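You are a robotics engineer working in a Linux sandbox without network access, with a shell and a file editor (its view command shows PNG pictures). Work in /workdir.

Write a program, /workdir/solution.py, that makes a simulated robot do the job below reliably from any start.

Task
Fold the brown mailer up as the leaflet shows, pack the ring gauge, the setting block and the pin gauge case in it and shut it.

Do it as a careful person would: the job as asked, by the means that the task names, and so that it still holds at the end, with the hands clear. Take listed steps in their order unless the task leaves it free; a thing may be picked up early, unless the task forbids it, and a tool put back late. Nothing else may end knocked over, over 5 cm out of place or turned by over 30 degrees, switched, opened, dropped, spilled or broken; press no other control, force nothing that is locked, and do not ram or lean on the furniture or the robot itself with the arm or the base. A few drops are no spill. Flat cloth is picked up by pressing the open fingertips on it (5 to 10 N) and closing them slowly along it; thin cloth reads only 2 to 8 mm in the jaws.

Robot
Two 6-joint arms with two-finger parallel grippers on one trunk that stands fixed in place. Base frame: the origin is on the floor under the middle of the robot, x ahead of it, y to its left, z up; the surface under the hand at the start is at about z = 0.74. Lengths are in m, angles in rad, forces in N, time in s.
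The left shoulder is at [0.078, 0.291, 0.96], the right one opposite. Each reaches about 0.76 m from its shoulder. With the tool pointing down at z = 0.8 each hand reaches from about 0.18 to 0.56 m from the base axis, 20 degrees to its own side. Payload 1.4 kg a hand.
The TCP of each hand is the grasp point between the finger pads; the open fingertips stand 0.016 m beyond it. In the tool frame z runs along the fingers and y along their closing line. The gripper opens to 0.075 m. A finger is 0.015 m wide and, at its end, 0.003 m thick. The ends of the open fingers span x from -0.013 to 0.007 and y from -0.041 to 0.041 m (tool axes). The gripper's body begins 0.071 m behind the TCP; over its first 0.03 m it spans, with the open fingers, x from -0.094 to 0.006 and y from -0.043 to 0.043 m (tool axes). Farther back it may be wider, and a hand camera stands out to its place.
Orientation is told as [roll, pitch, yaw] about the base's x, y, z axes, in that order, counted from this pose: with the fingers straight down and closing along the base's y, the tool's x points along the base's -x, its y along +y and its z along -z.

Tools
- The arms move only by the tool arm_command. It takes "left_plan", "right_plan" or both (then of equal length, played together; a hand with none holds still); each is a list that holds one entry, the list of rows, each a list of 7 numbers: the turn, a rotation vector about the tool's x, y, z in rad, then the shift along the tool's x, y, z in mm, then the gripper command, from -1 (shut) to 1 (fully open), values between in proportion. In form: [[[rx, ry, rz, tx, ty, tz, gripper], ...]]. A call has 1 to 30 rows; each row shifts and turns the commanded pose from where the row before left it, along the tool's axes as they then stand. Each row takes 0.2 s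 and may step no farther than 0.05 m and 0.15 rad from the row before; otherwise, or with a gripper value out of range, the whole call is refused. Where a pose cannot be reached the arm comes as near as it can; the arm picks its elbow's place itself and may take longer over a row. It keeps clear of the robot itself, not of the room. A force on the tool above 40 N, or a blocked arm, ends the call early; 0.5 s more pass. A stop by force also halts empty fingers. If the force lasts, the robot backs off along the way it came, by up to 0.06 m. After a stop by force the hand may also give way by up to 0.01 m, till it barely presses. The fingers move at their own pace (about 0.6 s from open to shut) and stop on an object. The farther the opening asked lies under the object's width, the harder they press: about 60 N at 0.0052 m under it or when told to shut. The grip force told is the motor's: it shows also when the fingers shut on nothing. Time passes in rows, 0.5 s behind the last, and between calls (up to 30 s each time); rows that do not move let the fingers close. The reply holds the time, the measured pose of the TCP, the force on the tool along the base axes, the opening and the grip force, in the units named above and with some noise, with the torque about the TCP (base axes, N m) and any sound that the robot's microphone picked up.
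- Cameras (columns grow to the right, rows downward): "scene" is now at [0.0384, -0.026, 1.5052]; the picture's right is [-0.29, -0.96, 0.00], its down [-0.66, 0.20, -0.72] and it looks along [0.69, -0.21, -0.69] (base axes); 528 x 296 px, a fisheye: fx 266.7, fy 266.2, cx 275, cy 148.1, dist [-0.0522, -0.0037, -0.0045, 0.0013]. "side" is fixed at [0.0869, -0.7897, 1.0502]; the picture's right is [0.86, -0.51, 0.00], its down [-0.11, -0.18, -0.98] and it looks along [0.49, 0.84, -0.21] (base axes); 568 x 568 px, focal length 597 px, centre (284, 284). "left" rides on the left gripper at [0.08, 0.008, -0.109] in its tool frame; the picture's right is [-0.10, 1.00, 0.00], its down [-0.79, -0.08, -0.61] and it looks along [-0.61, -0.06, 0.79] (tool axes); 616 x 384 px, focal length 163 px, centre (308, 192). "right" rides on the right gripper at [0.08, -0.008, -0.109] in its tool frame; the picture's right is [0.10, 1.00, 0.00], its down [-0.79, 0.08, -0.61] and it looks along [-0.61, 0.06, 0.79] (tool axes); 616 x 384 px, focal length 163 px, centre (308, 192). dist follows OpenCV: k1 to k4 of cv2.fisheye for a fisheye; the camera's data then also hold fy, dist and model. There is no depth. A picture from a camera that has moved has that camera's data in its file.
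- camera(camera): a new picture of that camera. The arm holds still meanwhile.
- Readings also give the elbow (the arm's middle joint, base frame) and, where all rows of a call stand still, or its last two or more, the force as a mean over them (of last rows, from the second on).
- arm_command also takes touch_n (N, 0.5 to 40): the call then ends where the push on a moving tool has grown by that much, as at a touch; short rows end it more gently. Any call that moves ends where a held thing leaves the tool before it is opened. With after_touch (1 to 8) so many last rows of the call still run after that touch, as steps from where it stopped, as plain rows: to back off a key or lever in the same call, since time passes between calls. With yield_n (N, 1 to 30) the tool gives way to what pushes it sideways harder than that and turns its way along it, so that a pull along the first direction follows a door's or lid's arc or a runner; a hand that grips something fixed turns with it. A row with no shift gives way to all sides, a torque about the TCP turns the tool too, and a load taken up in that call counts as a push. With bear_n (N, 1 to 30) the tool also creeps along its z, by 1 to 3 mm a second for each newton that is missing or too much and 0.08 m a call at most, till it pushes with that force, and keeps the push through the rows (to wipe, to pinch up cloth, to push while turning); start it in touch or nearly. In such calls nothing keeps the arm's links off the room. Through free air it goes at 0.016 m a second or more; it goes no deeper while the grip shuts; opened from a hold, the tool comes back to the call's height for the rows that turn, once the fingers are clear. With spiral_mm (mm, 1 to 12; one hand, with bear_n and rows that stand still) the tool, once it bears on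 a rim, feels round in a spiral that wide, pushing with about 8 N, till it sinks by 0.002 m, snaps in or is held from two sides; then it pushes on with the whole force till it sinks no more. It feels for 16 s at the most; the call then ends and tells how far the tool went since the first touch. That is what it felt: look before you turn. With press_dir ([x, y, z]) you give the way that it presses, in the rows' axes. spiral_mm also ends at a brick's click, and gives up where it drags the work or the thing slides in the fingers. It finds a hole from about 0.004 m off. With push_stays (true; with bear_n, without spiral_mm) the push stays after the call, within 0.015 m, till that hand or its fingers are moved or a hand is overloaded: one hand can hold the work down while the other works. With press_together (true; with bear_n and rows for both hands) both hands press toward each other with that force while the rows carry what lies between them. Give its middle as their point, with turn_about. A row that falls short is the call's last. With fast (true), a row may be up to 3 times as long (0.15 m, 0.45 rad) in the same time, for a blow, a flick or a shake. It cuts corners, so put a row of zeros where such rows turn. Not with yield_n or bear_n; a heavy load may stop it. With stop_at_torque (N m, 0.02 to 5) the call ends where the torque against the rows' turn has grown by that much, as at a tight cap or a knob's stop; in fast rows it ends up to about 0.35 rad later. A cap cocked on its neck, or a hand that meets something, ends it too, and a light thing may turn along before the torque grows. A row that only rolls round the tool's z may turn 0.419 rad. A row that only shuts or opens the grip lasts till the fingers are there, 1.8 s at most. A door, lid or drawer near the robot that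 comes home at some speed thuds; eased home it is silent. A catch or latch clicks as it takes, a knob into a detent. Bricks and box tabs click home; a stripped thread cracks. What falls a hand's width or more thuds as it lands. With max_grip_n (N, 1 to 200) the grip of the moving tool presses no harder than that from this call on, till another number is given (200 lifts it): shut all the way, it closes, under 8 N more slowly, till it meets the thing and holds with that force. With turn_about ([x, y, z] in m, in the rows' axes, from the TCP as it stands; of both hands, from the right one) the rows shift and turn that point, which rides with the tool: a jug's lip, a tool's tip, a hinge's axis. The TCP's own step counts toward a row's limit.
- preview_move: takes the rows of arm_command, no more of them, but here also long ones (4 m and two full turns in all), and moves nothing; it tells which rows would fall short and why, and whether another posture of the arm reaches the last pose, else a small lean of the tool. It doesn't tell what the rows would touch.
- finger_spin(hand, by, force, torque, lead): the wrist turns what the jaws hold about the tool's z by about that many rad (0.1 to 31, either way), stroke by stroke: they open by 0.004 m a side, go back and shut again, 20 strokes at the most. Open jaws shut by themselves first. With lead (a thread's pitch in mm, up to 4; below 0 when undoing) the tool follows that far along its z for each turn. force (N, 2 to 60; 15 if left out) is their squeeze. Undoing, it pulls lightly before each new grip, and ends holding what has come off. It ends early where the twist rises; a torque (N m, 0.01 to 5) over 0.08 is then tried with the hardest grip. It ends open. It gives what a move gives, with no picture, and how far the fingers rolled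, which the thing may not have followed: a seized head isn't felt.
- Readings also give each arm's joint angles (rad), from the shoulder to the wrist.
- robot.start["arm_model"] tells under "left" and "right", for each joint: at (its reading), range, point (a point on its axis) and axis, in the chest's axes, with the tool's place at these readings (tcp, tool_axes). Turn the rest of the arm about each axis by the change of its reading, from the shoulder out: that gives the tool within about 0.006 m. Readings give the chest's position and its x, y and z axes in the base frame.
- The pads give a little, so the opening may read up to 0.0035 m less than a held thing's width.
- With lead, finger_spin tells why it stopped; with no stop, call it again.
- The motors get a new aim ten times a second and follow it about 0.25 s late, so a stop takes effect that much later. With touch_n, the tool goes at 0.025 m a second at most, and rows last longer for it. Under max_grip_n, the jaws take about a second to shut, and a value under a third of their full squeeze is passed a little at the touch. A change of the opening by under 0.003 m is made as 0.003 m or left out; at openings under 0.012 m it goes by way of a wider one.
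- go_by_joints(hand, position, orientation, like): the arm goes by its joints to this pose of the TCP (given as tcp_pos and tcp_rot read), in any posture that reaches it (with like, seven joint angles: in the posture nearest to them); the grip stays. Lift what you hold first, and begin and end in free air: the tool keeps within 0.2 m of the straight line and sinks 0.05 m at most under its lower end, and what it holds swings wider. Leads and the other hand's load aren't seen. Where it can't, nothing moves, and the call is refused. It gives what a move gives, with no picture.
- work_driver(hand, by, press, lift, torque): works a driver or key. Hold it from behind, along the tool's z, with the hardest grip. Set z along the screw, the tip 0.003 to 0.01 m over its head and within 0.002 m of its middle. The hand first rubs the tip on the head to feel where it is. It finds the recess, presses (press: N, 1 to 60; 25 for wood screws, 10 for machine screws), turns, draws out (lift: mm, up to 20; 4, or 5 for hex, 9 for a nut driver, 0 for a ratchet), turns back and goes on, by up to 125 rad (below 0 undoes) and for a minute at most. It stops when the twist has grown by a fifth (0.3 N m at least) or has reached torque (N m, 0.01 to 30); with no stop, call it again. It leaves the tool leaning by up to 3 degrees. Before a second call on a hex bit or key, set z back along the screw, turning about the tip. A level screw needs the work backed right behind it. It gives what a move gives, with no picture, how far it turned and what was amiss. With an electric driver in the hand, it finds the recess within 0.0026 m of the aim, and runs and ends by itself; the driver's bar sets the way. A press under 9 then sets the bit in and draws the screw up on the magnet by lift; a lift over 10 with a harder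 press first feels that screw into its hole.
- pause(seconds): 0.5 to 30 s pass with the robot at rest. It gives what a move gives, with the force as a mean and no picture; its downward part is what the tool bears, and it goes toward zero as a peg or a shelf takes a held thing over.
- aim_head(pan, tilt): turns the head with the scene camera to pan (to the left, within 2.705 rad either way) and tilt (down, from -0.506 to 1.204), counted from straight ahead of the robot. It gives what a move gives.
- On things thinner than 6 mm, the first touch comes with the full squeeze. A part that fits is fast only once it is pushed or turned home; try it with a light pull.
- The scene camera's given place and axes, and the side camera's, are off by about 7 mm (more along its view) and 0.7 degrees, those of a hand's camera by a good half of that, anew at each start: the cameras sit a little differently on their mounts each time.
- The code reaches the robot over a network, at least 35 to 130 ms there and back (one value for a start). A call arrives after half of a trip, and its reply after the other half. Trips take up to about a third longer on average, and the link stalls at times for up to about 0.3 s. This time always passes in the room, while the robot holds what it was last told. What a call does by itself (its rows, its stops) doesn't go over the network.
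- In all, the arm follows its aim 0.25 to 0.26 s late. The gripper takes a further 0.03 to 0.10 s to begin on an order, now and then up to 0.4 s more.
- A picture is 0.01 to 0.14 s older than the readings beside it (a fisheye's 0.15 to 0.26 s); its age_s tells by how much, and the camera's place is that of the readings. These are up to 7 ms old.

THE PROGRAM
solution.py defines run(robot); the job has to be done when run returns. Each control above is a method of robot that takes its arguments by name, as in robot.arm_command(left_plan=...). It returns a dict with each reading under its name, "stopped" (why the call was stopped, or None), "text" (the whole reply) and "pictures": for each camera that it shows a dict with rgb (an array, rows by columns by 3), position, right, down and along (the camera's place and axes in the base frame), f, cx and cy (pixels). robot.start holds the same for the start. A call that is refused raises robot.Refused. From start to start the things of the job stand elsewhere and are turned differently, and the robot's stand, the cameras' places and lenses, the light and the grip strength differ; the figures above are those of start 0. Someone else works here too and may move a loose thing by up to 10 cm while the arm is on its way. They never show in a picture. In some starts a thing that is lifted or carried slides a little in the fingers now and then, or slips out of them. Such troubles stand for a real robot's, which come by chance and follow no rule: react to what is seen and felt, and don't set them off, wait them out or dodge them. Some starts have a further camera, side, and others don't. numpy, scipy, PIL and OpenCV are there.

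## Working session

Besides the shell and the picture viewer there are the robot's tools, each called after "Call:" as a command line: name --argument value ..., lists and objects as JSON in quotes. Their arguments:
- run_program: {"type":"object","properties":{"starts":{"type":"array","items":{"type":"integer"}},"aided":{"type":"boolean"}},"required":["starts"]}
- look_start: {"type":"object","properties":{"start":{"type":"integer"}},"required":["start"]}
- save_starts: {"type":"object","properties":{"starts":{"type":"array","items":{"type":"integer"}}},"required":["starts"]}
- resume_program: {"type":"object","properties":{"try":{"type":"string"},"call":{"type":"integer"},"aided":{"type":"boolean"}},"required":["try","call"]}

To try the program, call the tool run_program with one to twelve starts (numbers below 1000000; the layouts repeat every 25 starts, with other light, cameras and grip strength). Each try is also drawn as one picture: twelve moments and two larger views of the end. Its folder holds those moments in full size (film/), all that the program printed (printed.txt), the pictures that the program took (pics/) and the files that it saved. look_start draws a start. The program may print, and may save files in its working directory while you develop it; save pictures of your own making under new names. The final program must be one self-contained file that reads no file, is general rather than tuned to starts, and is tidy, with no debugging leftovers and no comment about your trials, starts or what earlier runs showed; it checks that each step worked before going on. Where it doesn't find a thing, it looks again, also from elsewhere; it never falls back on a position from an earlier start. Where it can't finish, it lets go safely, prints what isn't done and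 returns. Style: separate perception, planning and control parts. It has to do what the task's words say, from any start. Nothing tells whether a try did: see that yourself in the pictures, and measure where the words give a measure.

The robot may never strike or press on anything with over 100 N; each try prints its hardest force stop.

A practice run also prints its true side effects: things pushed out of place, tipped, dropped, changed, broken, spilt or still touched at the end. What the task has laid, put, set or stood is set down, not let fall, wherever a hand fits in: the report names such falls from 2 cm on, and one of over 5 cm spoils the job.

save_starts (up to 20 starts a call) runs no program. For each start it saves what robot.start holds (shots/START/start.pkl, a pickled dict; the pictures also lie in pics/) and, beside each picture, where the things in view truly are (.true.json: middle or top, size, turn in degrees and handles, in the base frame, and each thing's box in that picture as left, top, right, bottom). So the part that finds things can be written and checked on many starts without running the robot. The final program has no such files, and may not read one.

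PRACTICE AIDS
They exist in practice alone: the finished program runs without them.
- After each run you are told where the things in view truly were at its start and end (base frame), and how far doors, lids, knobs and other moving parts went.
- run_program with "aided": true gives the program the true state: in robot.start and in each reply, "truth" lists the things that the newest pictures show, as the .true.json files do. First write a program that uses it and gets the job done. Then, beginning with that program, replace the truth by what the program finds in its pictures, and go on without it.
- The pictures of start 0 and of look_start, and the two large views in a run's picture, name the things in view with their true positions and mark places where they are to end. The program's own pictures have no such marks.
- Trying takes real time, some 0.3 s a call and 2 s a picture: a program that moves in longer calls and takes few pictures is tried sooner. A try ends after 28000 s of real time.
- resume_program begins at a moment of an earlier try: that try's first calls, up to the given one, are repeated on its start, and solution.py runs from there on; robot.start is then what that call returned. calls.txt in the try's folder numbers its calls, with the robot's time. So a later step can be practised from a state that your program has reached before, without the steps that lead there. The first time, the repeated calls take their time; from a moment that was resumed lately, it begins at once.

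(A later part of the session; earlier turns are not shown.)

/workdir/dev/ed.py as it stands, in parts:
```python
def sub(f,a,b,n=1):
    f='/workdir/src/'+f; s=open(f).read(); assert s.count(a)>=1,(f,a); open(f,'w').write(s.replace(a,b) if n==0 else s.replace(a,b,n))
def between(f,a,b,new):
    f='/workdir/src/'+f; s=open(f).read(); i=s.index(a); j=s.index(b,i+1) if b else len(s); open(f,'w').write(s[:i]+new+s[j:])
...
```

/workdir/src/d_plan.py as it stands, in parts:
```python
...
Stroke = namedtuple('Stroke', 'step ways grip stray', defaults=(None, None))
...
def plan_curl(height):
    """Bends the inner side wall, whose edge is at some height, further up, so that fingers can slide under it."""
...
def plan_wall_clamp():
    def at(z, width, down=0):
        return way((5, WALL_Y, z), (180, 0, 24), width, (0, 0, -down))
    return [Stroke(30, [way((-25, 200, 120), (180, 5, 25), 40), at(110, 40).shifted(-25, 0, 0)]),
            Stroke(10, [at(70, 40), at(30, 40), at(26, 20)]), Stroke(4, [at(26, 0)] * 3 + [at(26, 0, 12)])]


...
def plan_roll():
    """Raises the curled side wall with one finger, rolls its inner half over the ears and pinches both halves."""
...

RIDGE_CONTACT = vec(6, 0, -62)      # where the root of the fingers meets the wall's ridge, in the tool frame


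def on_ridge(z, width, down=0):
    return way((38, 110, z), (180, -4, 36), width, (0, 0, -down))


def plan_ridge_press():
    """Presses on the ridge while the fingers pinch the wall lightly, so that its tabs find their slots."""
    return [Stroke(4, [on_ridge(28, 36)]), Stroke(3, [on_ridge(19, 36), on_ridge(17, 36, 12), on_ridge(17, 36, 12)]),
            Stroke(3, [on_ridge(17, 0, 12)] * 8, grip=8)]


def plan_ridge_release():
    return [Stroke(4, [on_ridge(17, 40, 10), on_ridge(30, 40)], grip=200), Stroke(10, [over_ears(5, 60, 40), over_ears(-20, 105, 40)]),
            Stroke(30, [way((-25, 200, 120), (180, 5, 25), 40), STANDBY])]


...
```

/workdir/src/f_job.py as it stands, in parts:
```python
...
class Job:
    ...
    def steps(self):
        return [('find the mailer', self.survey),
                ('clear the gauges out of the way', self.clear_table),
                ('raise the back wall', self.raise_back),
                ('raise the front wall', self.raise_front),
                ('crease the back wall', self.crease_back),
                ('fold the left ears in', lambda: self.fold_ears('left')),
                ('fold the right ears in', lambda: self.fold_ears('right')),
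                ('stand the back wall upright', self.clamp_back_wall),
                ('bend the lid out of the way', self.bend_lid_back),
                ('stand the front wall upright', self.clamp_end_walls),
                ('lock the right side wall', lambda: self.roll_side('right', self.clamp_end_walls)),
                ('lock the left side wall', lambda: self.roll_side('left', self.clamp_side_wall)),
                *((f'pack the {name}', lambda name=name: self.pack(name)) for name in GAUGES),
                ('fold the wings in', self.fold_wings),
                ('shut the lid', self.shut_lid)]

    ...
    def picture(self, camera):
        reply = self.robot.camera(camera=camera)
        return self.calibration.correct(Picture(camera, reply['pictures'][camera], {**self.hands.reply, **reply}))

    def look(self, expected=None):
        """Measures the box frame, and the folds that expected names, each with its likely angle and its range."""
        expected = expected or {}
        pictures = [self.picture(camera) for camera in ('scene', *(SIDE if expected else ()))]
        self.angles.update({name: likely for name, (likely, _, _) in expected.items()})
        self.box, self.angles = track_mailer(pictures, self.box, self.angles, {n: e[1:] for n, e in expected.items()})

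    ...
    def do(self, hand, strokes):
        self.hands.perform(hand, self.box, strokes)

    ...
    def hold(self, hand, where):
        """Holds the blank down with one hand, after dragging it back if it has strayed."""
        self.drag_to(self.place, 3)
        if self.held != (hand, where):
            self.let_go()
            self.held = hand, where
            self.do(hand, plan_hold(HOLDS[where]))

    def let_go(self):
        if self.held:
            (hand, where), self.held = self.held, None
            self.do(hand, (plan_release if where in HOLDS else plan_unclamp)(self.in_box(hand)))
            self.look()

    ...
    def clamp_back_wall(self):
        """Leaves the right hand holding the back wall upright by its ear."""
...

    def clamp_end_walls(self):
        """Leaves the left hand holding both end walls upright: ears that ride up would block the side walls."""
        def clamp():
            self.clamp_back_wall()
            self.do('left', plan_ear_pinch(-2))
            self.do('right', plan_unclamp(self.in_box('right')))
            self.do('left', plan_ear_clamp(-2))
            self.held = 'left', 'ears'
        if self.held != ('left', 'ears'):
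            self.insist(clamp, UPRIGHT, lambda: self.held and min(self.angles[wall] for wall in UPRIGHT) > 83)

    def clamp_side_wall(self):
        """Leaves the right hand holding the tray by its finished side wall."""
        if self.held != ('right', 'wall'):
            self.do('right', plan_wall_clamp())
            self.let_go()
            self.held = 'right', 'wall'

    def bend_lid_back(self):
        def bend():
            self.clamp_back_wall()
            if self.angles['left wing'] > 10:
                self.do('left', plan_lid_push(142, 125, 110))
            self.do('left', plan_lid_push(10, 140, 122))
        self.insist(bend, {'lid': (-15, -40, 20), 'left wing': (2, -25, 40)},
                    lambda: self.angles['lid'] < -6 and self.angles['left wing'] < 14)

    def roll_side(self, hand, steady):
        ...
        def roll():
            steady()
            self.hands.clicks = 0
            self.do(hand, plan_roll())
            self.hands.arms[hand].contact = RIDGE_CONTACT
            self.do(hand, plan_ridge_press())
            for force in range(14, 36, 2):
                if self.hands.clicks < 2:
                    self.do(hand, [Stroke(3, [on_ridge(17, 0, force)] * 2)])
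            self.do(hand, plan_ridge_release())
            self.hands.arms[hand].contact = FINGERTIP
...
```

```bash
cd /workdir; cat src/e_control.py; cat dev/hooks.py; cat dev/x1.py; cat dev/b.sh
```

```text
# ----------------------------------------------------------------------------------------------------------------
# Control
# ----------------------------------------------------------------------------------------------------------------

JOINT_FRICTION = vec(0.3, 0.95, 0.75, 0.75, 0.6, 0.45)      # degrees that a joint trails its command
JOINT_STIFFNESS = vec(76, 76, 76, 11, 11.5, 10)             # N m per rad
ROW_SHIFT, ROW_TURN, CALL_ROWS = 49, 0.147, 30


class Dropped(Mishap):
    """What the hand carried has left it."""


class Arm:
    """Turns the true poses wanted of one hand into rows for its soft, slightly misread joints."""

    def __init__(self, hand, calibration, reply):
        self.hand, self.calibration = hand, calibration
        self.contact = FINGERTIP
        self.restart(reply, 1000 * reply[hand + '_width'])

    @property
    def offsets(self):
        return self.calibration.offsets[self.hand]

    def true_tcp(self, reply):
        return forward(self.hand, read_joints(reply, self.hand) + self.offsets)

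    def restart(self, reply, width):
        """Takes the measured pose as the commanded one, as the robot does after a stop."""
        tcp = self.true_tcp(reply)
        self.command = read_tcp(reply, self.hand)
        self.aim = Way(tcp.point(FINGERTIP), tcp.R, width)
        self.lead = np.zeros(6)

    def give(self, q, force):
        """How far the joints give under a force at the point of contact."""
        if not force.any():
            return np.zeros(6)
        tip = forward(self.hand, q).point(self.contact)
        levers = [(forward(self.hand, q + 0.01 * e).point(self.contact) - tip) / np.radians(0.01) for e in np.eye(6)]
        return np.degrees(np.array(levers) @ force / 1000 / JOINT_STIFFNESS)

    def row(self, way):
        q = way.joints(self.hand)[0]
        self.lead = np.clip(self.lead + 2 * (q - self.aim.joints(self.hand)[0]), -JOINT_FRICTION, JOINT_FRICTION)
        step = self.command.inverse().then(forward(self.hand, q - self.offsets + self.lead + self.give(q, way.force)))
        spin = Rotation.from_matrix(step.R).as_rotvec()
        part = 1 / max(1, np.linalg.norm(step.p) / ROW_SHIFT, np.linalg.norm(spin) / ROW_TURN)
        self.command, self.aim = self.command.then(nudge(part * np.r_[step.p, np.degrees(spin)])), way
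        return [float(v) for v in (*(part * spin), *(part * step.p), np.clip(2 * way.width / OPEN - 1, -1, 1))]


class Hands:
    """Moves both hands along waypoints in the table frame."""

    def __init__(self, robot, calibration):
        self.robot, self.reply = robot, robot.start
        self.arms = {hand: Arm(hand, calibration, self.reply) for hand in SIDE}
        self.carrying = False
        self.clicks = 0

    def aim(self, hand):
        return self.arms[hand].aim

    def tip(self, hand):
        return self.arms[hand].true_tcp(self.reply).point(FINGERTIP)

    def tips(self):
        return {hand: self.tip(hand) for hand in SIDE}

    def width(self, hand):
        return 1000 * self.reply[hand + '_width']

    def grips(self, hand, width):
        return abs(self.width(hand) + 1 - width) < 5 and self.reply[hand + '_grip_force'] > 10

    def sample(self, goals, step):
        """Splits a list of goals, each with a waypoint for every moving hand, into steps of one row."""
        last = {hand: self.aim(hand) for hand in goals[0]}
        path = []
        for goal in goals:
            goal, count = {hand: way.within_reach(hand) for hand, way in goal.items()}, 1
            for hand in goal:
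                a, b = last[hand], goal[hand]
                spin = np.degrees(Rotation.from_matrix(a.R.T @ b.R).magnitude())
                count = max(count, np.linalg.norm(b.tip - a.tip) / step, spin / min(6, 2 + step / 4),
                            np.linalg.norm(b.force - a.force) / 3, abs(b.width - a.width) / step / 2)
            count = int(np.ceil(count - 1e-6))
            path += [{hand: last[hand].toward(goal[hand], (i + 1) / count).within_reach(hand) for hand in goal}
                     for i in range(count)]
            last = goal
        return path

    def move(self, ways, step=30, grip=None):
        """Passes the waypoints of one or both hands together, at most step mm a row."""
        path = self.sample([dict(zip(ways, goal)) for goal in zip(*ways.values())], step)
        holding = {hand: self.aim(hand) for hand in SIDE if hand not in ways and self.aim(hand).force.any()}
        while path:
            done = self.play(path[:CALL_ROWS], {'max_grip_n': grip} if grip else {})
            if any(not self.aim(hand).force.any() for hand in holding):
                self.play(self.sample([holding], 10)[:CALL_ROWS], {})
            path = path[done:] and self.sample(path[done:], step)

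    def play(self, path, options):
        """Makes one call and tells how many of its rows are done. A stop slackens both arms."""
        plans = {hand + '_plan': [[self.arms[hand].row(point[hand]) for point in path]] for hand in path[0]}
        self.reply = self.robot.arm_command(**plans, **options)
        self.clicks += self.reply['text'].count('click')
        stopped = self.reply['stopped'] or ('out of reach' if 'out of reach' in self.reply['text'] else '')
        if not stopped:
            return len(path)
        row = re.search(r'row (\d+)', stopped)
        done = int(row.group(1)) if row else len(path)
        for hand in SIDE:
            self.restart(hand, path[done - 1].get(hand, self.aim(hand)).width)
        if 'left the tool' not in stopped:
            raise Mishap('a move fell short: ' + stopped)
        if self.carrying:
            raise Dropped('a gauge slipped out of the fingers')
        return done

    def restart(self, hand, width):
        """Commands the pose that a hand is in, since a stop leaves its command unknown."""
        reply = self.reply
        self.arms[hand].restart(reply, width)
        with suppress(self.robot.Refused):
            self.reply = self.robot.go_by_joints(hand=hand, position=list(reply[hand + '_tcp_pos']),
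                                                 orientation=list(reply[hand + '_tcp_rot']), like=list(reply[hand + '_joint angles']))

    def follow(self, ways, step, axes=(1, 1, 1)):
        """Like move, but adds to each waypoint what the tip missed the ones before by."""
        bias = {hand: np.zeros(3) for hand in ways}
        for goal in zip(*ways.values()):
            self.move({hand: [way.shifted(*bias[hand])] for hand, way in zip(ways, goal)}, step)
            for hand, way in zip(ways, goal):
                bias[hand] += 0.8 * (way.tip - self.tip(hand)) * axes
                bias[hand] /= max(1, np.linalg.norm(bias[hand]) / 22)

    def perform(self, hand, frame, strokes):
        """Plays strokes that are told for the left hand in a frame."""
        for stroke in strokes:
            self.move({hand: [way.for_hand(hand).out_of(frame) for way in stroke.ways]}, stroke.step, stroke.grip)
            if stroke.stray and np.linalg.norm(self.tip(hand) - self.aim(hand).tip) > stroke.stray:
                raise Mishap('the finger slipped off the card')

    def back_off(self, hand):
        """Stops pressing, opens the jaws and draws the fingers out the way they point."""
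        arm = self.arms[hand]
        arm.contact, tcp = FINGERTIP, arm.true_tcp(self.reply)
        here = Way(tcp.point(FINGERTIP), tcp.R, arm.aim.width)
        free = here.opened(OPEN).shifted(0, 0, (OPEN - self.width(hand)) / 2 * abs(tcp.R[2, 1]))
        self.move({hand: [here, free]}, 8, 200)
        if here.tip[2] < 120:
            away = free.shifted(*(-45 * tcp.R[:, 2]))
            self.move({hand: [away, away.shifted(0, 0, max(0, 120 - away.tip[2]))]}, 12)


# ---- development hooks (never part of the final program) ----
import pickle, glob, os, sys, time, traceback
FINE = False
LOG = open('log.txt', 'w')
def say(*a): print(*a, file=LOG, flush=True)
TRUE = {'front wall': 'front', 'back wall': 'back', 'lid': 'lid', 'tuck flap': 'tuck'}
SHORT = {'front': 'F', 'back': 'B', 'lid': 'Lid', 'tuck': 'T'}
for _s in SIDE:
    for _t, _n, _k in [('front ear', 'front ear', 'fe'), ('back ear', 'back ear', 'be'), ('outer wall', 'outer', 'o'), ('wall top', 'ridge', 't'), ('inner wall', 'inner', 'i'), ('lid wing', 'wing', 'w')]:
        TRUE[f'{_s} {_t}'] = f'{_s} {_n}'; SHORT[f'{_s} {_n}'] = _s[0].upper() + _k
def things(tr): return tr['things'] if isinstance(tr, dict) else tr
def ints(v): return '(' + ' '.join('%.0f' % (x + 0.0) for x in np.round(v) + 0.0) + ')'
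def enc(v):
    if isinstance(v, tuple) and hasattr(v, '_fields'): return ('@', type(v).__name__, [enc(x) for x in v])
    if isinstance(v, dict): return {k: enc(x) for k, x in v.items()}
    if isinstance(v, (list, tuple)): return type(v)(enc(x) for x in v)
    return v
def dec(v):
    if isinstance(v, tuple) and len(v) == 3 and isinstance(v[0], str) and v[0] == '@': return globals()[v[1]](*[dec(x) for x in v[2]])
    if isinstance(v, dict): return {k: dec(x) for k, x in v.items()}
    if isinstance(v, (list, tuple)): return type(v)(dec(x) for x in v)
    return v
def fields(o, skip): return {k: enc(v) for k, v in o.__dict__.items() if k not in skip and not callable(v)}

class Spy:
    def __init__(s, robot):
        s.robot, s.start, s.Refused = robot, robot.start, robot.Refused
        s.n = 0; s.ang = {}; s.when = {}; s.true = None; s.items = {}; s.G = None; s.shown = {}; s.pics = []; s.job = None; s.z = (0, 0)
        s.see(robot.start)
    def pose(s): return flat_pose((s.G or TABLE).then(flat_frame(*s.true)))
    def item(s, name):
        t = s.items[name]; return (s.G or TABLE).then(Frame(to_table(t['centre']) - [0, 0, 8], turn(2, t['yaw'])))
    def see(s, r):
        if not r.get('truth'): return ''
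        T = {t['name']: t for t in things(r['truth'])}; out = []
        for n, k in TRUE.items():
            if 'brown mailer ' + n in T: s.ang[k] = T['brown mailer ' + n]['now']; s.when[k] = s.n
        s.items.update({n: T[n] for n in GAUGES if n in T})
        m = T.get('brown mailer'); now = {SHORT[k]: ('%.1f' % v if FINE else '%.0f' % (round(v) + 0.0)) for k, v in s.ang.items()}
        if m:
            s.true = vec(m['centre'][0] * 1000, m['centre'][1] * 1000, (m['yaw'] + 180) % 180 - 90)
            now['box'] = ints(s.pose()) + ('' if m['tilt'] < 1 else 't%.0f' % m['tilt'])
        now.update({n.split()[0]: ints([*s.item(n).p, t['yaw'], t['tilt']]) for n, t in s.items.items()})
        out = ['%s=%s' % (k, v) for k, v in now.items() if s.shown.get(k, '0') != v]; s.shown = now
        return '   >> ' + ' '.join(out) if out else ''
    def __getattr__(s, name):
        def call(**k):
            try: r = getattr(s.robot, name)(**k)
            except s.Refused as e: say('!! refused', name, e); raise
            finally: s.n += 1
            news = s.see(r); s.last = r
            if name == 'arm_command':
                line = ''
                for h in SIDE:
                    if h + '_plan' in k:
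                        A = s.job.hands.arms[h]; box = s.job.box or TABLE; tip = A.true_tcp(r).point(FINGERTIP)
                        tilt = np.degrees(Rotation.from_matrix(box.R.T @ A.true_tcp(r).R @ A.aim.R.T @ box.R).as_rotvec())
                        line += ' | %s%d %s e%s F%s w%.0f' % (h[0], len(k[h + '_plan'][0]), ints(box.local(A.aim.tip)), ints((tip - A.aim.tip) @ box.R), ints(r[h + '_wrist_force']), 1000 * r[h + '_width']) + (' a' + ints(tilt) if np.abs(tilt).max() > 2.5 else '')
                say('#%d' % s.n + line + news)
                odd = [l for l in r['text'].split('\n') if l and not l.startswith(('time', 'left_', 'right_', 'chest', 'head pan', 'left joints', 'right joints', 'truth', 'stops so far'))]
                if odd or r['stopped']: say('!! #%d' % s.n, [o[:140] for o in odd])
            elif name == 'camera':
                if news: say('#%d pic %s' % (s.n, k['camera']) + news)
                s.pics.append(dict(n=s.n, cam=k['camera'], pic=r['pictures'][k['camera']], reply={a: b for a, b in {**s.job.hands.reply, **r}.items() if a != 'pictures'}))
            return r
        return call

class DevJob(Job):
    def __init__(s, robot):
        super().__init__(robot); robot.job = s; s.looks = []
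    def survey(s):
        super().survey(); spy = s.robot
        if spy.true is not None: spy.G = s.box.then(flat_frame(*spy.true).inverse())
        say('* blank', ints(flat_pose(s.box)), 'bench', ints(s.bench), 'places', *[ints(flat_pose(p)) for p in s.places], 'offsets', *[ints(o) for o in s.calibration.offsets.values()])
    def look(s, expected=None, **k):
        spy = s.robot; before = dict(box=enc(s.box), angles=dict(s.angles), expected=expected, first=len(spy.pics), kw=k); t = time.time()
        result = super().look(expected, **k); line = '* look #%d %.0fs' % (spy.n, time.time() - t)
        if spy.true is not None:
            line += ' box %s err%s' % (ints(spy.pose()), ints(flat_pose(s.box) - spy.pose()))
            line += ''.join(' %s=%.0f/%s' % (SHORT[n], s.angles[n], '%.0f' % spy.ang.get(n, 0) + '?' * (spy.when.get(n, 0) < spy.n - 2)) for n in FLAT if n in (expected or {}) or abs(s.angles[n] - spy.ang.get(n, 0)) > 8)
            s.looks.append(dict(before, last=len(spy.pics), pose=spy.pose(), true=dict(spy.ang), fresh=[n for n in FLAT if spy.when.get(n, 0) >= spy.n - 2], n=spy.n, step=s.step_name, items={n: enc(spy.item(n)) for n in spy.items}))
            if USE_TRUTH: s.box = flat_frame(*spy.pose()); s.angles.update({n: a for n, a in spy.ang.items() if spy.when[n] >= spy.n - 2})
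        else: line += ' box %s' % ints(flat_pose(s.box)) + ''.join(' %s=%.0f' % (SHORT[n], s.angles[n]) for n in expected or {})
        say(line); return result
    def locate(s, name, *a, **k):
        result = super().locate(name, *a, **k); spy = s.robot
        if name in spy.items and name in s.gauges: say('* locate', name, ints(flat_pose(s.gauges[name])), 'err', ints((flat_pose(s.gauges[name]) - flat_pose(spy.item(name)) + [0, 0, 90]) % [1e9, 1e9, 180] * [0, 0, 1] - [0, 0, 90] + (s.gauges[name].p - spy.item(name).p) * [1, 1, 0]))
        return result
    def state(s):
        spy = s.robot
        return dict(job=fields(s, ('robot', 'calibration', 'hands', 'looks')), cal=fields(s.calibration, ('sights',)), hands=fields(s.hands, ('robot', 'reply', 'arms')),
                    arms={h: fields(A, ('calibration',)) for h, A in s.hands.arms.items()}, spy=fields(spy, ('robot', 'start', 'Refused', 'pics', 'job', 'last')),
                    time=s.hands.reply['time'], q=np.r_[s.hands.reply['left_joint angles'], s.hands.reply['right_joint angles']])
    def restore(s, st):
        s.__dict__.update(dec(st['job'])); s.calibration.__dict__.update(dec(st['cal'])); s.hands.__dict__.update(dec(st['hands'])); s.robot.__dict__.update(dec(st['spy']))
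        for h, A in s.hands.arms.items(): A.__dict__.update(dec(st['arms'][h]))

_print = print
def print(*a, **k):
    _print(*a, **k)
    if 'file' not in k: say('* PRINT', *a)

def run(robot):
    spy = Spy(robot); job = DevJob(spy); states = []; first = 0; t0 = time.time()
    if robot.start['time'] > 0:
        q = np.r_[robot.start['left_joint angles'], robot.start['right_joint angles']]
        for f in sorted(glob.glob('/workdir/runs/*/marks.pkl'))[::-1]:
            found = [st for st in pickle.load(open(f, 'rb')) if abs((st['time'] or robot.start['time']) - robot.start['time']) < 15 and np.abs(st['q'] - q).max() < 0.004]
            if found: job.restore(found[-1]); first = [n for n, _ in job.steps()].index(found[-1]['done']) + 1; say('* restored', f, first); break
        else: raise RuntimeError('no state')
    try:
        for name, step in [('experiment', lambda: experiment(job))] if 'experiment' in globals() else job.steps()[first:]:
            job.step_name = name; say('* == %s (resume at %d; %.0f s real)' % (name, spy.n, time.time() - t0))
            try: step()
            except (Trouble, robot.Refused) as trouble:
                print(f'Could not {name}: {trouble}'); job.picture('scene'); job.give_up() if hasattr(job, 'give_up') else job.recover(); return
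            states.append(dict(job.state(), done=name))
            if name == STOP_AFTER: break
        print('DONE')
    except Exception: say('* CRASH', traceback.format_exc()); raise
    finally:
        say('* end', spy.n, ' '.join('%s=%.0f' % (SHORT[k], v) for k, v in spy.ang.items()))
        pickle.dump(states, open('marks.pkl', 'wb'))
        pickle.dump(dict(pics=spy.pics, looks=job.looks, cal=fields(job.calibration, ('sights',))), open('looks.pkl', 'wb'))
TRIES, MISHAPS = 3, 0
def experiment(job):
    global FINE
    job.clamp_back_wall(); job.bend_lid_back(); hand, far = 'left', 'right'
    job.do(hand, plan_curl(0)); job.look({hand+' inner': (20,0,60), hand+' ridge': (10,0,40)})
    FINE=True; H=job.hands; H.clicks=0
    roll = plan_roll()
    job.do(hand, roll[:-1]); job.let_go(); job.do(hand, roll[-1:])
    H.arms[hand].contact = RIDGE_CONTACT
    job.do(hand, plan_ridge_press()[:2])
    def go(width, force, n=2, grip=None):
        job.do(hand, [Stroke(3, [on_ridge(17, width, force)] * n, grip=grip)])
    def at(x, z, force=0): return way((x, 40, z), (95, 22, 8), 0, (force, 0, 0))
    def push_front(force):
        job.do(far, [Stroke(30, [way((-80, 170, 120), (95, 25, 8)), at(-112, 95), at(-112, 54)]), Stroke(6, [at(-85, 56, 0.5), at(-64, 58, force), at(-64, 58, force)])])
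    def leave(): job.do(far, [Stroke(4, [at(-86, 56)]), Stroke(30, [at(-92, 110), STANDBY])])
    push_front(3)
    stop = job.box.local(H.tip(far))[0]
    for k in range(12):
        job.do(far, [Stroke(6, [at(-64-1.5*k, 58, 0)]*2)]); back = stop - job.box.local(H.tip(far))[0]; say('* back %.1f' % back)
        if back > 3: break
    go(0, 16, 8, 10)
    leave(); job.look()
    job.do(far, plan_ear_pinch(13)[:3] + [Stroke(3, [over_ears(13, 27, 0)] * 6, grip=14)])
    for z,f in ((24,3),(21,6),(18,8),(14,10),(11,11)):
        job.do(far, [Stroke(1.5, [over_ears(13, z, 0, f)])])
    go(0,20); job.picture(far); 
    job.do(far, plan_unclamp(job.in_box(far)))
    push_front(5); go(0,20); leave()
    job.picture('left'); job.picture('right')
    job.do(hand, plan_ridge_release()); job.picture('left')
#!/bin/bash
# b.sh final | b.sh TRUTH(0/1) ["stop after step"] [experiment file]
cd /workdir; export LC_ALL=C
if [ "$1" = final ]; then cat src/*.py > solution.py; else (cat src/*.py; echo "USE_TRUTH, STOP_AFTER = $1, '$2'"; cat dev/hooks.py $3) > solution.py; fi
python3 -c "import ast;ast.parse(open('/workdir/solution.py').read())"; wc -l solution.py
```

```bash
cd /workdir; cat > dev/x1.py <<'EOF'
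def experiment(job):
    global FINE
    job.clamp_back_wall(); job.bend_lid_back(); hand, far = 'left', 'right'
    job.hold(far, 'side')
    job.do(hand, plan_curl(0)); job.look({hand+' inner': (20,0,60), hand+' ridge': (10,0,40)})
    FINE=True; H=job.hands; H.clicks=0
    job.do(hand, plan_roll())
    H.arms[hand].contact = RIDGE_CONTACT
    job.do(hand, plan_ridge_press())
    def go(width, force, n=2, grip=None):
        job.do(hand, [Stroke(3, [on_ridge(17, width, force)] * n, grip=grip)])
    go(0, 20); go(0, 26)
    for k in range(12):
        if H.clicks < 2: go(0, 26 if k < 6 else 30, 30)
    for k in range(3):
        if H.clicks < 2: go(30, 30, 30); go(30, 14, 5); go(0, 14, 10); go(0, 30, 20)
    job.picture('left'); job.picture('right')
    job.do(hand, plan_ridge_release()); job.picture('left')
EOF
dev/b.sh 1 "" dev/x1.py; cat dev/l.sh; ls runs | tail -5
```

```text
1952 solution.py
#!/bin/bash
# l.sh RUN START [from to]: brief log, or all lines of calls from..to
d=$(ls -d /workdir/runs/$1_start$2)
if [ -z "$3" ]; then grep -E '^(\*|!!)' $d/log.txt | cut -c1-220; else awk -v a=$3 -v b=$4 '{ if (match($0,/^#[0-9]+/)) n=substr($0,2,RLENGTH-1)+0; if (n>=a && n<=b) print }' $d/log.txt | cut -c1-260; fi
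100_start0
101_start0
102_start0
103_start0
104_start0
```

Call:
resume_program --try "095_start0" --call 239 --aided true

```text
start 0: the program ran to its end; ended at 714 s after 79 calls; force stops 0; side effects: mailer right inner is still touched; picture: runs/105_start0/film.png
truly, at the start (base frame, m): brown mailer middle [0.406, -0.03, 0.741], turned -68.0 degrees; ring gauge middle [0.526, 0.323, 0.748], turned -11.0 degrees; brown mailer inside top [0.409, -0.029, 0.743], turned -68.0 degrees; setting block middle [0.338, 0.319, 0.748], turned -43.0 degrees; pin gauge case middle [0.623, -0.304, 0.748], turned 59.0 degrees; brown mailer front wall middle [0.315, -0.067, 0.741], turned to 0.0 degrees (shut 90.0, open 0.0); brown mailer right front ear middle [0.364, -0.185, 0.741], turned to -0.0 degrees (shut 90.0, open 0.0); brown mailer left inner wall middle [0.323, 0.172, 0.741], turned to 0.0 degrees (shut 90.0, open 0.0); brown mailer left wall top middle [0.338, 0.136, 0.741], turned to 0.0 degrees (shut 90.0, open 0.0); brown mailer right outer wall middle [0.459, -0.16, 0.741], turned to -0.0 degrees (shut 90.0, open 0.0); brown mailer left front ear middle [0.268, 0.051, 0.741], turned to -0.0 degrees (shut 90.0, open 0.0); brown mailer left outer wall middle [0.353, 0.099, 0.741], turned to 0.0 degrees (shut 90.0, open 0.0); brown mailer right wall top middle [0.474, -0.197, 0.741], turned to 0.0 degrees (shut 90.0, open 0.0); brown mailer back wall middle [0.496, 0.007, 0.741], turned to -0.0 degrees (shut 90.0, open 0.0); brown mailer left back ear middle [0.447, 0.124, 0.741], turned to 0.0 degrees (shut 90.0, open 0.0); brown mailer right inner wall middle [0.488, -0.233, 0.741], turned to 0.0 degrees (shut 90.0, open 0.0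)
truly, at the end (base frame, m): brown mailer middle [0.39, 0.007, 0.742], turned -88.0 degrees; ring gauge middle [0.565, 0.332, 0.748], turned -9.0 degrees; brown mailer inside top [0.394, 0.007, 0.743], turned -88.0 degrees; setting block middle [0.357, 0.392, 0.748], turned 18.0 degrees; pin gauge case middle [0.623, -0.304, 0.748], turned 59.0 degrees; brown mailer right wall top middle [0.397, -0.173, 0.741], turned to -0.4 degrees (shut 90.0, open 0.0); brown mailer right inner wall middle [0.399, -0.212, 0.741], turned to 0.8 degrees (shut 90.0, open 0.0); brown mailer right outer wall middle [0.396, -0.133, 0.742], turned to -0.4 degrees (shut 90.0, open 0.0); brown mailer right front ear middle [0.359, -0.095, 0.778], turned to 89.0 degrees (shut 90.0, open 0.0); brown mailer right back ear middle [0.429, -0.092, 0.778], turned to 89.2 degrees (shut 90.0, open 0.0); brown mailer left lid wing middle [0.47, 0.13, 0.871], turned to 3.0 degrees (shut 90.0, open 0.0); brown mailer left wall top middle [0.387, 0.107, 0.814], turned to 94.8 degrees (shut 90.0, open 0.0); brown mailer right lid wing middle [0.481, -0.109, 0.871], turned to -0.4 degrees (shut 90.0, open 0.0); brown mailer left outer wall middle [0.387, 0.11, 0.778], turned to 89.7 degrees (shut 90.0, open 0.0); brown mailer left front ear middle [0.352, 0.106, 0.778], turned to 89.5 degrees (shut 90.0, open 0.0); brown mailer left inner wall middle [0.387, 0.104, 0.778], turned to 85.4 degrees (shut 90.0, open 0.0)
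truly, parts that move: brown mailer front wall turns from 90 (shut) to 0 (open) degrees: 0 at the start, 0 to 92.2 on the way, 79.6 at the end; brown mailer right front ear turns from 90 (shut) to 0 (open) degrees: -0 at the start, -0 to 92 on the way, 89 at the end; brown mailer left inner wall turns from 90 (shut) to 0 (open) degrees: 0 at the start, -0.4 to 116.6 on the way, 85.4 at the end; brown mailer left wall top turns from 90 (shut) to 0 (open) degrees: 0 at the start, -0.7 to 94.9 on the way, 94.8 at the end; brown mailer right outer wall turns from 90 (shut) to 0 (open) degrees: -0 at the start, -8.1 to 0.2 on the way, -0.4 at the end; brown mailer left front ear turns from 90 (shut) to 0 (open) degrees: -0 at the start, -0 to 94.5 on the way, 89.5 at the end; brown mailer left outer wall turns from 90 (shut) to 0 (open) degrees: 0 at the start, 0 to 91.1 on the way, 89.7 at the end; brown mailer right wall top turns from 90 (shut) to 0 (open) degrees: 0 at the start, -0.7 to 2.6 on the way, -0.4 at the end
DONE
```

```bash
cd /workdir; dev/l.sh 105 0 286 330 | cut -c1-200
```

```text
#286 | l26 (-2 113 102) e(-1 4 -6) F(-1 3 0) w75   >> Lfe=94.5 Lbe=94.2 Lo=91.1 Lt=32.5 Li=7.0 Ro=0.2 Rt=-0.7 Ri=0.8
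#287 | l12 (-2 85 50) e(-2 5 -6) F(-1 0 3) w66   >> F=78.0 Lfe=93.0 Lbe=93.0 Lo=89.9 Lt=53.4 Li=77.4 Ro=-0.0
#288 | l17 (6 100 18) e(-7 -2 15) F(-8 3 20) w18   >> F=79.1 Lfe=89.5 Lbe=89.5 Lo=89.8 Lt=49.3 Li=116.6
#289 | l4 (12 104 21) e(-4 -10 7) F(-3 -1 4) w29   >> F=79.6 Lo=89.6 Lt=44.8 Li=112.8 box=(381 -1 1)
#290 | l7 (38 110 28) e(-1 -16 2) F(2 -3 -1) w35 a(-3 0 -2)   >> B=79.8 Lfe=89.4 Lbe=89.4 Lo=89.5 Lt=43.8 Li=111.4 box=(382 -1 1)
#291 | l8 (38 110 17) e(3 -15 2) F(-2 -2 14) w35 a(-3 -1 -1)   >> B=80.1 Lt=47.8 Li=110.8 Ri=0.7
#292 | l13 (38 110 17) e(2 -10 1) F(0 0 14) w19   >> B=81.5 Lfe=90.5 Lbe=90.5 Lo=90.1 Lt=59.1 Li=111.8 Ri=0.8
#293 | l4 (38 110 17) e(1 -8 0) F(-1 2 23) w16   >> B=81.9 Lfe=90.1 Lbe=90.1 Lo=90.0 Lt=62.5 Li=112.0
#294 | l3 (38 110 17) e(-3 -2 -6) F(-1 2 28) w13   >> B=82.2 Lfe=90.4 Lbe=90.4 Lo=90.1 Lt=65.7
#295 | l30 (38 110 17) e(-4 -2 -7) F(-1 3 28) w9   >> B=82.9 Lfe=90.0 Lbe=90.0 Lo=90.3 Lt=68.4 Li=111.5
#296 | l30 (38 110 17) e(-4 -2 -7) F(-3 1 28) w9   >> B=83.0 Lt=69.6 Li=110.5
#297 | l30 (38 110 17) e(-4 -2 -7) F(-2 0 28) w9   >> B=83.1 Lt=70.1 Li=110.0
#298 | l30 (38 110 17) e(-4 -2 -7) F(-2 1 28) w9   >> Lt=70.6 Li=109.5
#299 | l30 (38 110 17) e(-3 -2 -7) F(-2 1 28) w9   >> Lt=71.1 Li=109.0
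#300 | l30 (38 110 17) e(-3 -2 -7) F(-2 1 27) w9   >> B=83.2 Lt=71.6 Li=108.5
#301 | l30 (38 110 17) e(-4 -2 -7) F(-2 1 32) w9   >> B=83.3 Lt=72.7 Li=107.4 Rfe=89.0
#302 | l1 (38 110 17) e(-4 -2 -7) F(-1 1 31) w9   >> Lt=72.8 Li=107.3
#303 | l30 (38 110 17) e(-3 -2 -7) F(-1 1 30) w9   >> B=83.4 Lt=74.0 Li=106.2
#304 | l30 (38 110 17) e(-3 -2 -8) F(-1 0 30) w9   >> Lt=75.1 Li=105.1
#305 | l30 (38 110 17) e(-3 -2 -8) F(-1 0 31) w9   >> B=83.5 Lt=76.3 Li=104.0 Rbe=89.2
#306 | l30 (38 110 17) e(-3 -2 -8) F(0 1 31) w9   >> B=83.6 Lt=77.5 Li=102.7
#307 | l30 (38 110 17) e(-3 -2 -8) F(-1 1 31) w9   >> B=83.7 Lt=78.9 Li=101.4
#308 | l30 (38 110 17) e(-2 -7 -9) F(0 -3 28) w29   >> B=86.4 Lfe=89.5 Lbe=89.5 Lo=89.6 Lt=94.0 Li=85.4 Ro=-8.1 Rt=2.6 Ri=3.3 box=(382 0 1)t2
!! #308 ['heard: click, click']
#309 | l4 (38 110 17) e(-2 -7 -9) F(0 -3 28) w29   >> B=86.5 Ro=-7.9
#310 | l10 (38 110 17) e(4 -12 -2) F(1 -4 14) w29   >> B=86.7 Ro=-7.1 Rt=2.3 Ri=2.9 box=(383 0 1)t2
#311 | l14 (38 110 17) e(4 -4 -2) F(-2 0 15) w10   >> B=87.7 Lfe=89.8 Lbe=89.8 Lo=90.2 Lt=93.7 Li=86.6 Ro=-0.0 Rt=-0.7 Ri=0.8 box=(383 0 1)
#312 | l25 (38 110 17) e(-2 0 -9) F(-1 0 30) w10   >> B=87.8 Lfe=90.0 Lbe=90.0 Lo=90.3 Ri=0.7
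#315 | l11 (38 110 30) e(-3 -1 -3) F(-1 0 -2) w40   >> Lfe=89.5 Lbe=89.5 Lo=89.7 Lt=94.9 Li=85.4 Ro=-0.5 Rt=-0.4 Ri=0.8 box=(382 2 1)
#316 | l11 (-20 98 105) e(1 -1 0) F(3 0 -1) w40   >> Lw=3.0
#317 | l16 (0 240 120) e(1 -1 -2) F(-3 -1 0) w71   >> Lt=94.8 Ro=-0.4 Rw=-0.4
* PRINT DONE
* end 318 F=80 B=88 Lfe=90 Lbe=90 Lo=90 Lt=95 Li=85 Rfe=89 Ro=-0 Rt=-0 Ri=1 Lw=3 Rbe=89 Lid=-19 T=-0 Rw=-0
```

```bash
cd /workdir; PYTHONPATH=dev python3 - <<'EOF'
from ed import *
sub(J, """                ('stand the front wall upright', self.clamp_end_walls),
                ('lock the right side wall', lambda: self.roll_side('right', self.clamp_end_walls)),
                ('lock the left side wall', lambda: self.roll_side('left', self.clamp_side_wall)),
""", """                ('lock the left side wall', lambda: self.roll_side('left', lambda: self.hold('right', 'side'))),
                ('lock the right side wall', lambda: self.roll_side('right', self.clamp_side_wall)),
""")
between(J, "    def clamp_end_walls(self):", "    def bend_lid_back(self):", '''    def clamp_side_wall(self):
        """Leaves the left hand holding the tray by its finished side wall."""
        if self.held != ('left', 'wall'):
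            self.do('left', plan_wall_clamp())
            self.let_go()
            self.held = 'left', 'wall'

''')
sub(J, """            for force in range(14, 36, 2):
                if self.hands.clicks < 2:
                    self.do(hand, [Stroke(3, [on_ridge(17, 0, force)] * 2)])
""", """            for force in RIDGE_FORCES:
                for stroke in plan_ridge_cycle(force):
                    if self.hands.clicks < 2:
                        self.do(hand, [stroke])
""")
sub(P, """def plan_ridge_release():""", '''def plan_ridge_cycle(force):
    """Pinching leads the tabs to their slots; with the pinch eased, the ears under the ridge can settle."""
    return [Stroke(3, [on_ridge(17, 0, force)] * 6), Stroke(3, [on_ridge(17, 26, force)] * 20)]


def plan_ridge_release():''')
sub(P, """in the tool frame


def on_ridge""", """in the tool frame
RIDGE_FORCES = 17, 22, 26, 26, 28, 28, 28, 30, 30, 30, 30, 30


def on_ridge""")
sub('dev/hooks.py', "job.step_name = name;", "globals()['FINE'] = name.startswith('lock'); job.step_name = name;")
EOF
cat dev/ed.py; dev/b.sh 0
```

```text
def sub(f,a,b,n=1):
    f='/workdir/src/'+f; s=open(f).read(); assert s.count(a)>=1,(f,a); open(f,'w').write(s.replace(a,b) if n==0 else s.replace(a,b,n))
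def between(f,a,b,new):
    f='/workdir/src/'+f; s=open(f).read(); i=s.index(a); j=s.index(b,i+1) if b else len(s); open(f,'w').write(s[:i]+new+s[j:])
P,P2,C,J='d_plan.py','d_plan2.py','e_control.py','f_job.py'
1929 solution.pyTraceback (most recent call last):
  File "<stdin>", line 38, in <module>
  File "/workdir/dev/ed.py", line 2, in sub
    f='/workdir/src/'+f; s=open(f).read(); assert s.count(a)>=1,(f,a); open(f,'w').write(s.replace(a,b) if n==0 else s.replace(a,b,n))
                           ~~~~^^^
FileNotFoundError: [Errno 2] No such file or directory: '/workdir/src/dev/hooks.py'
```

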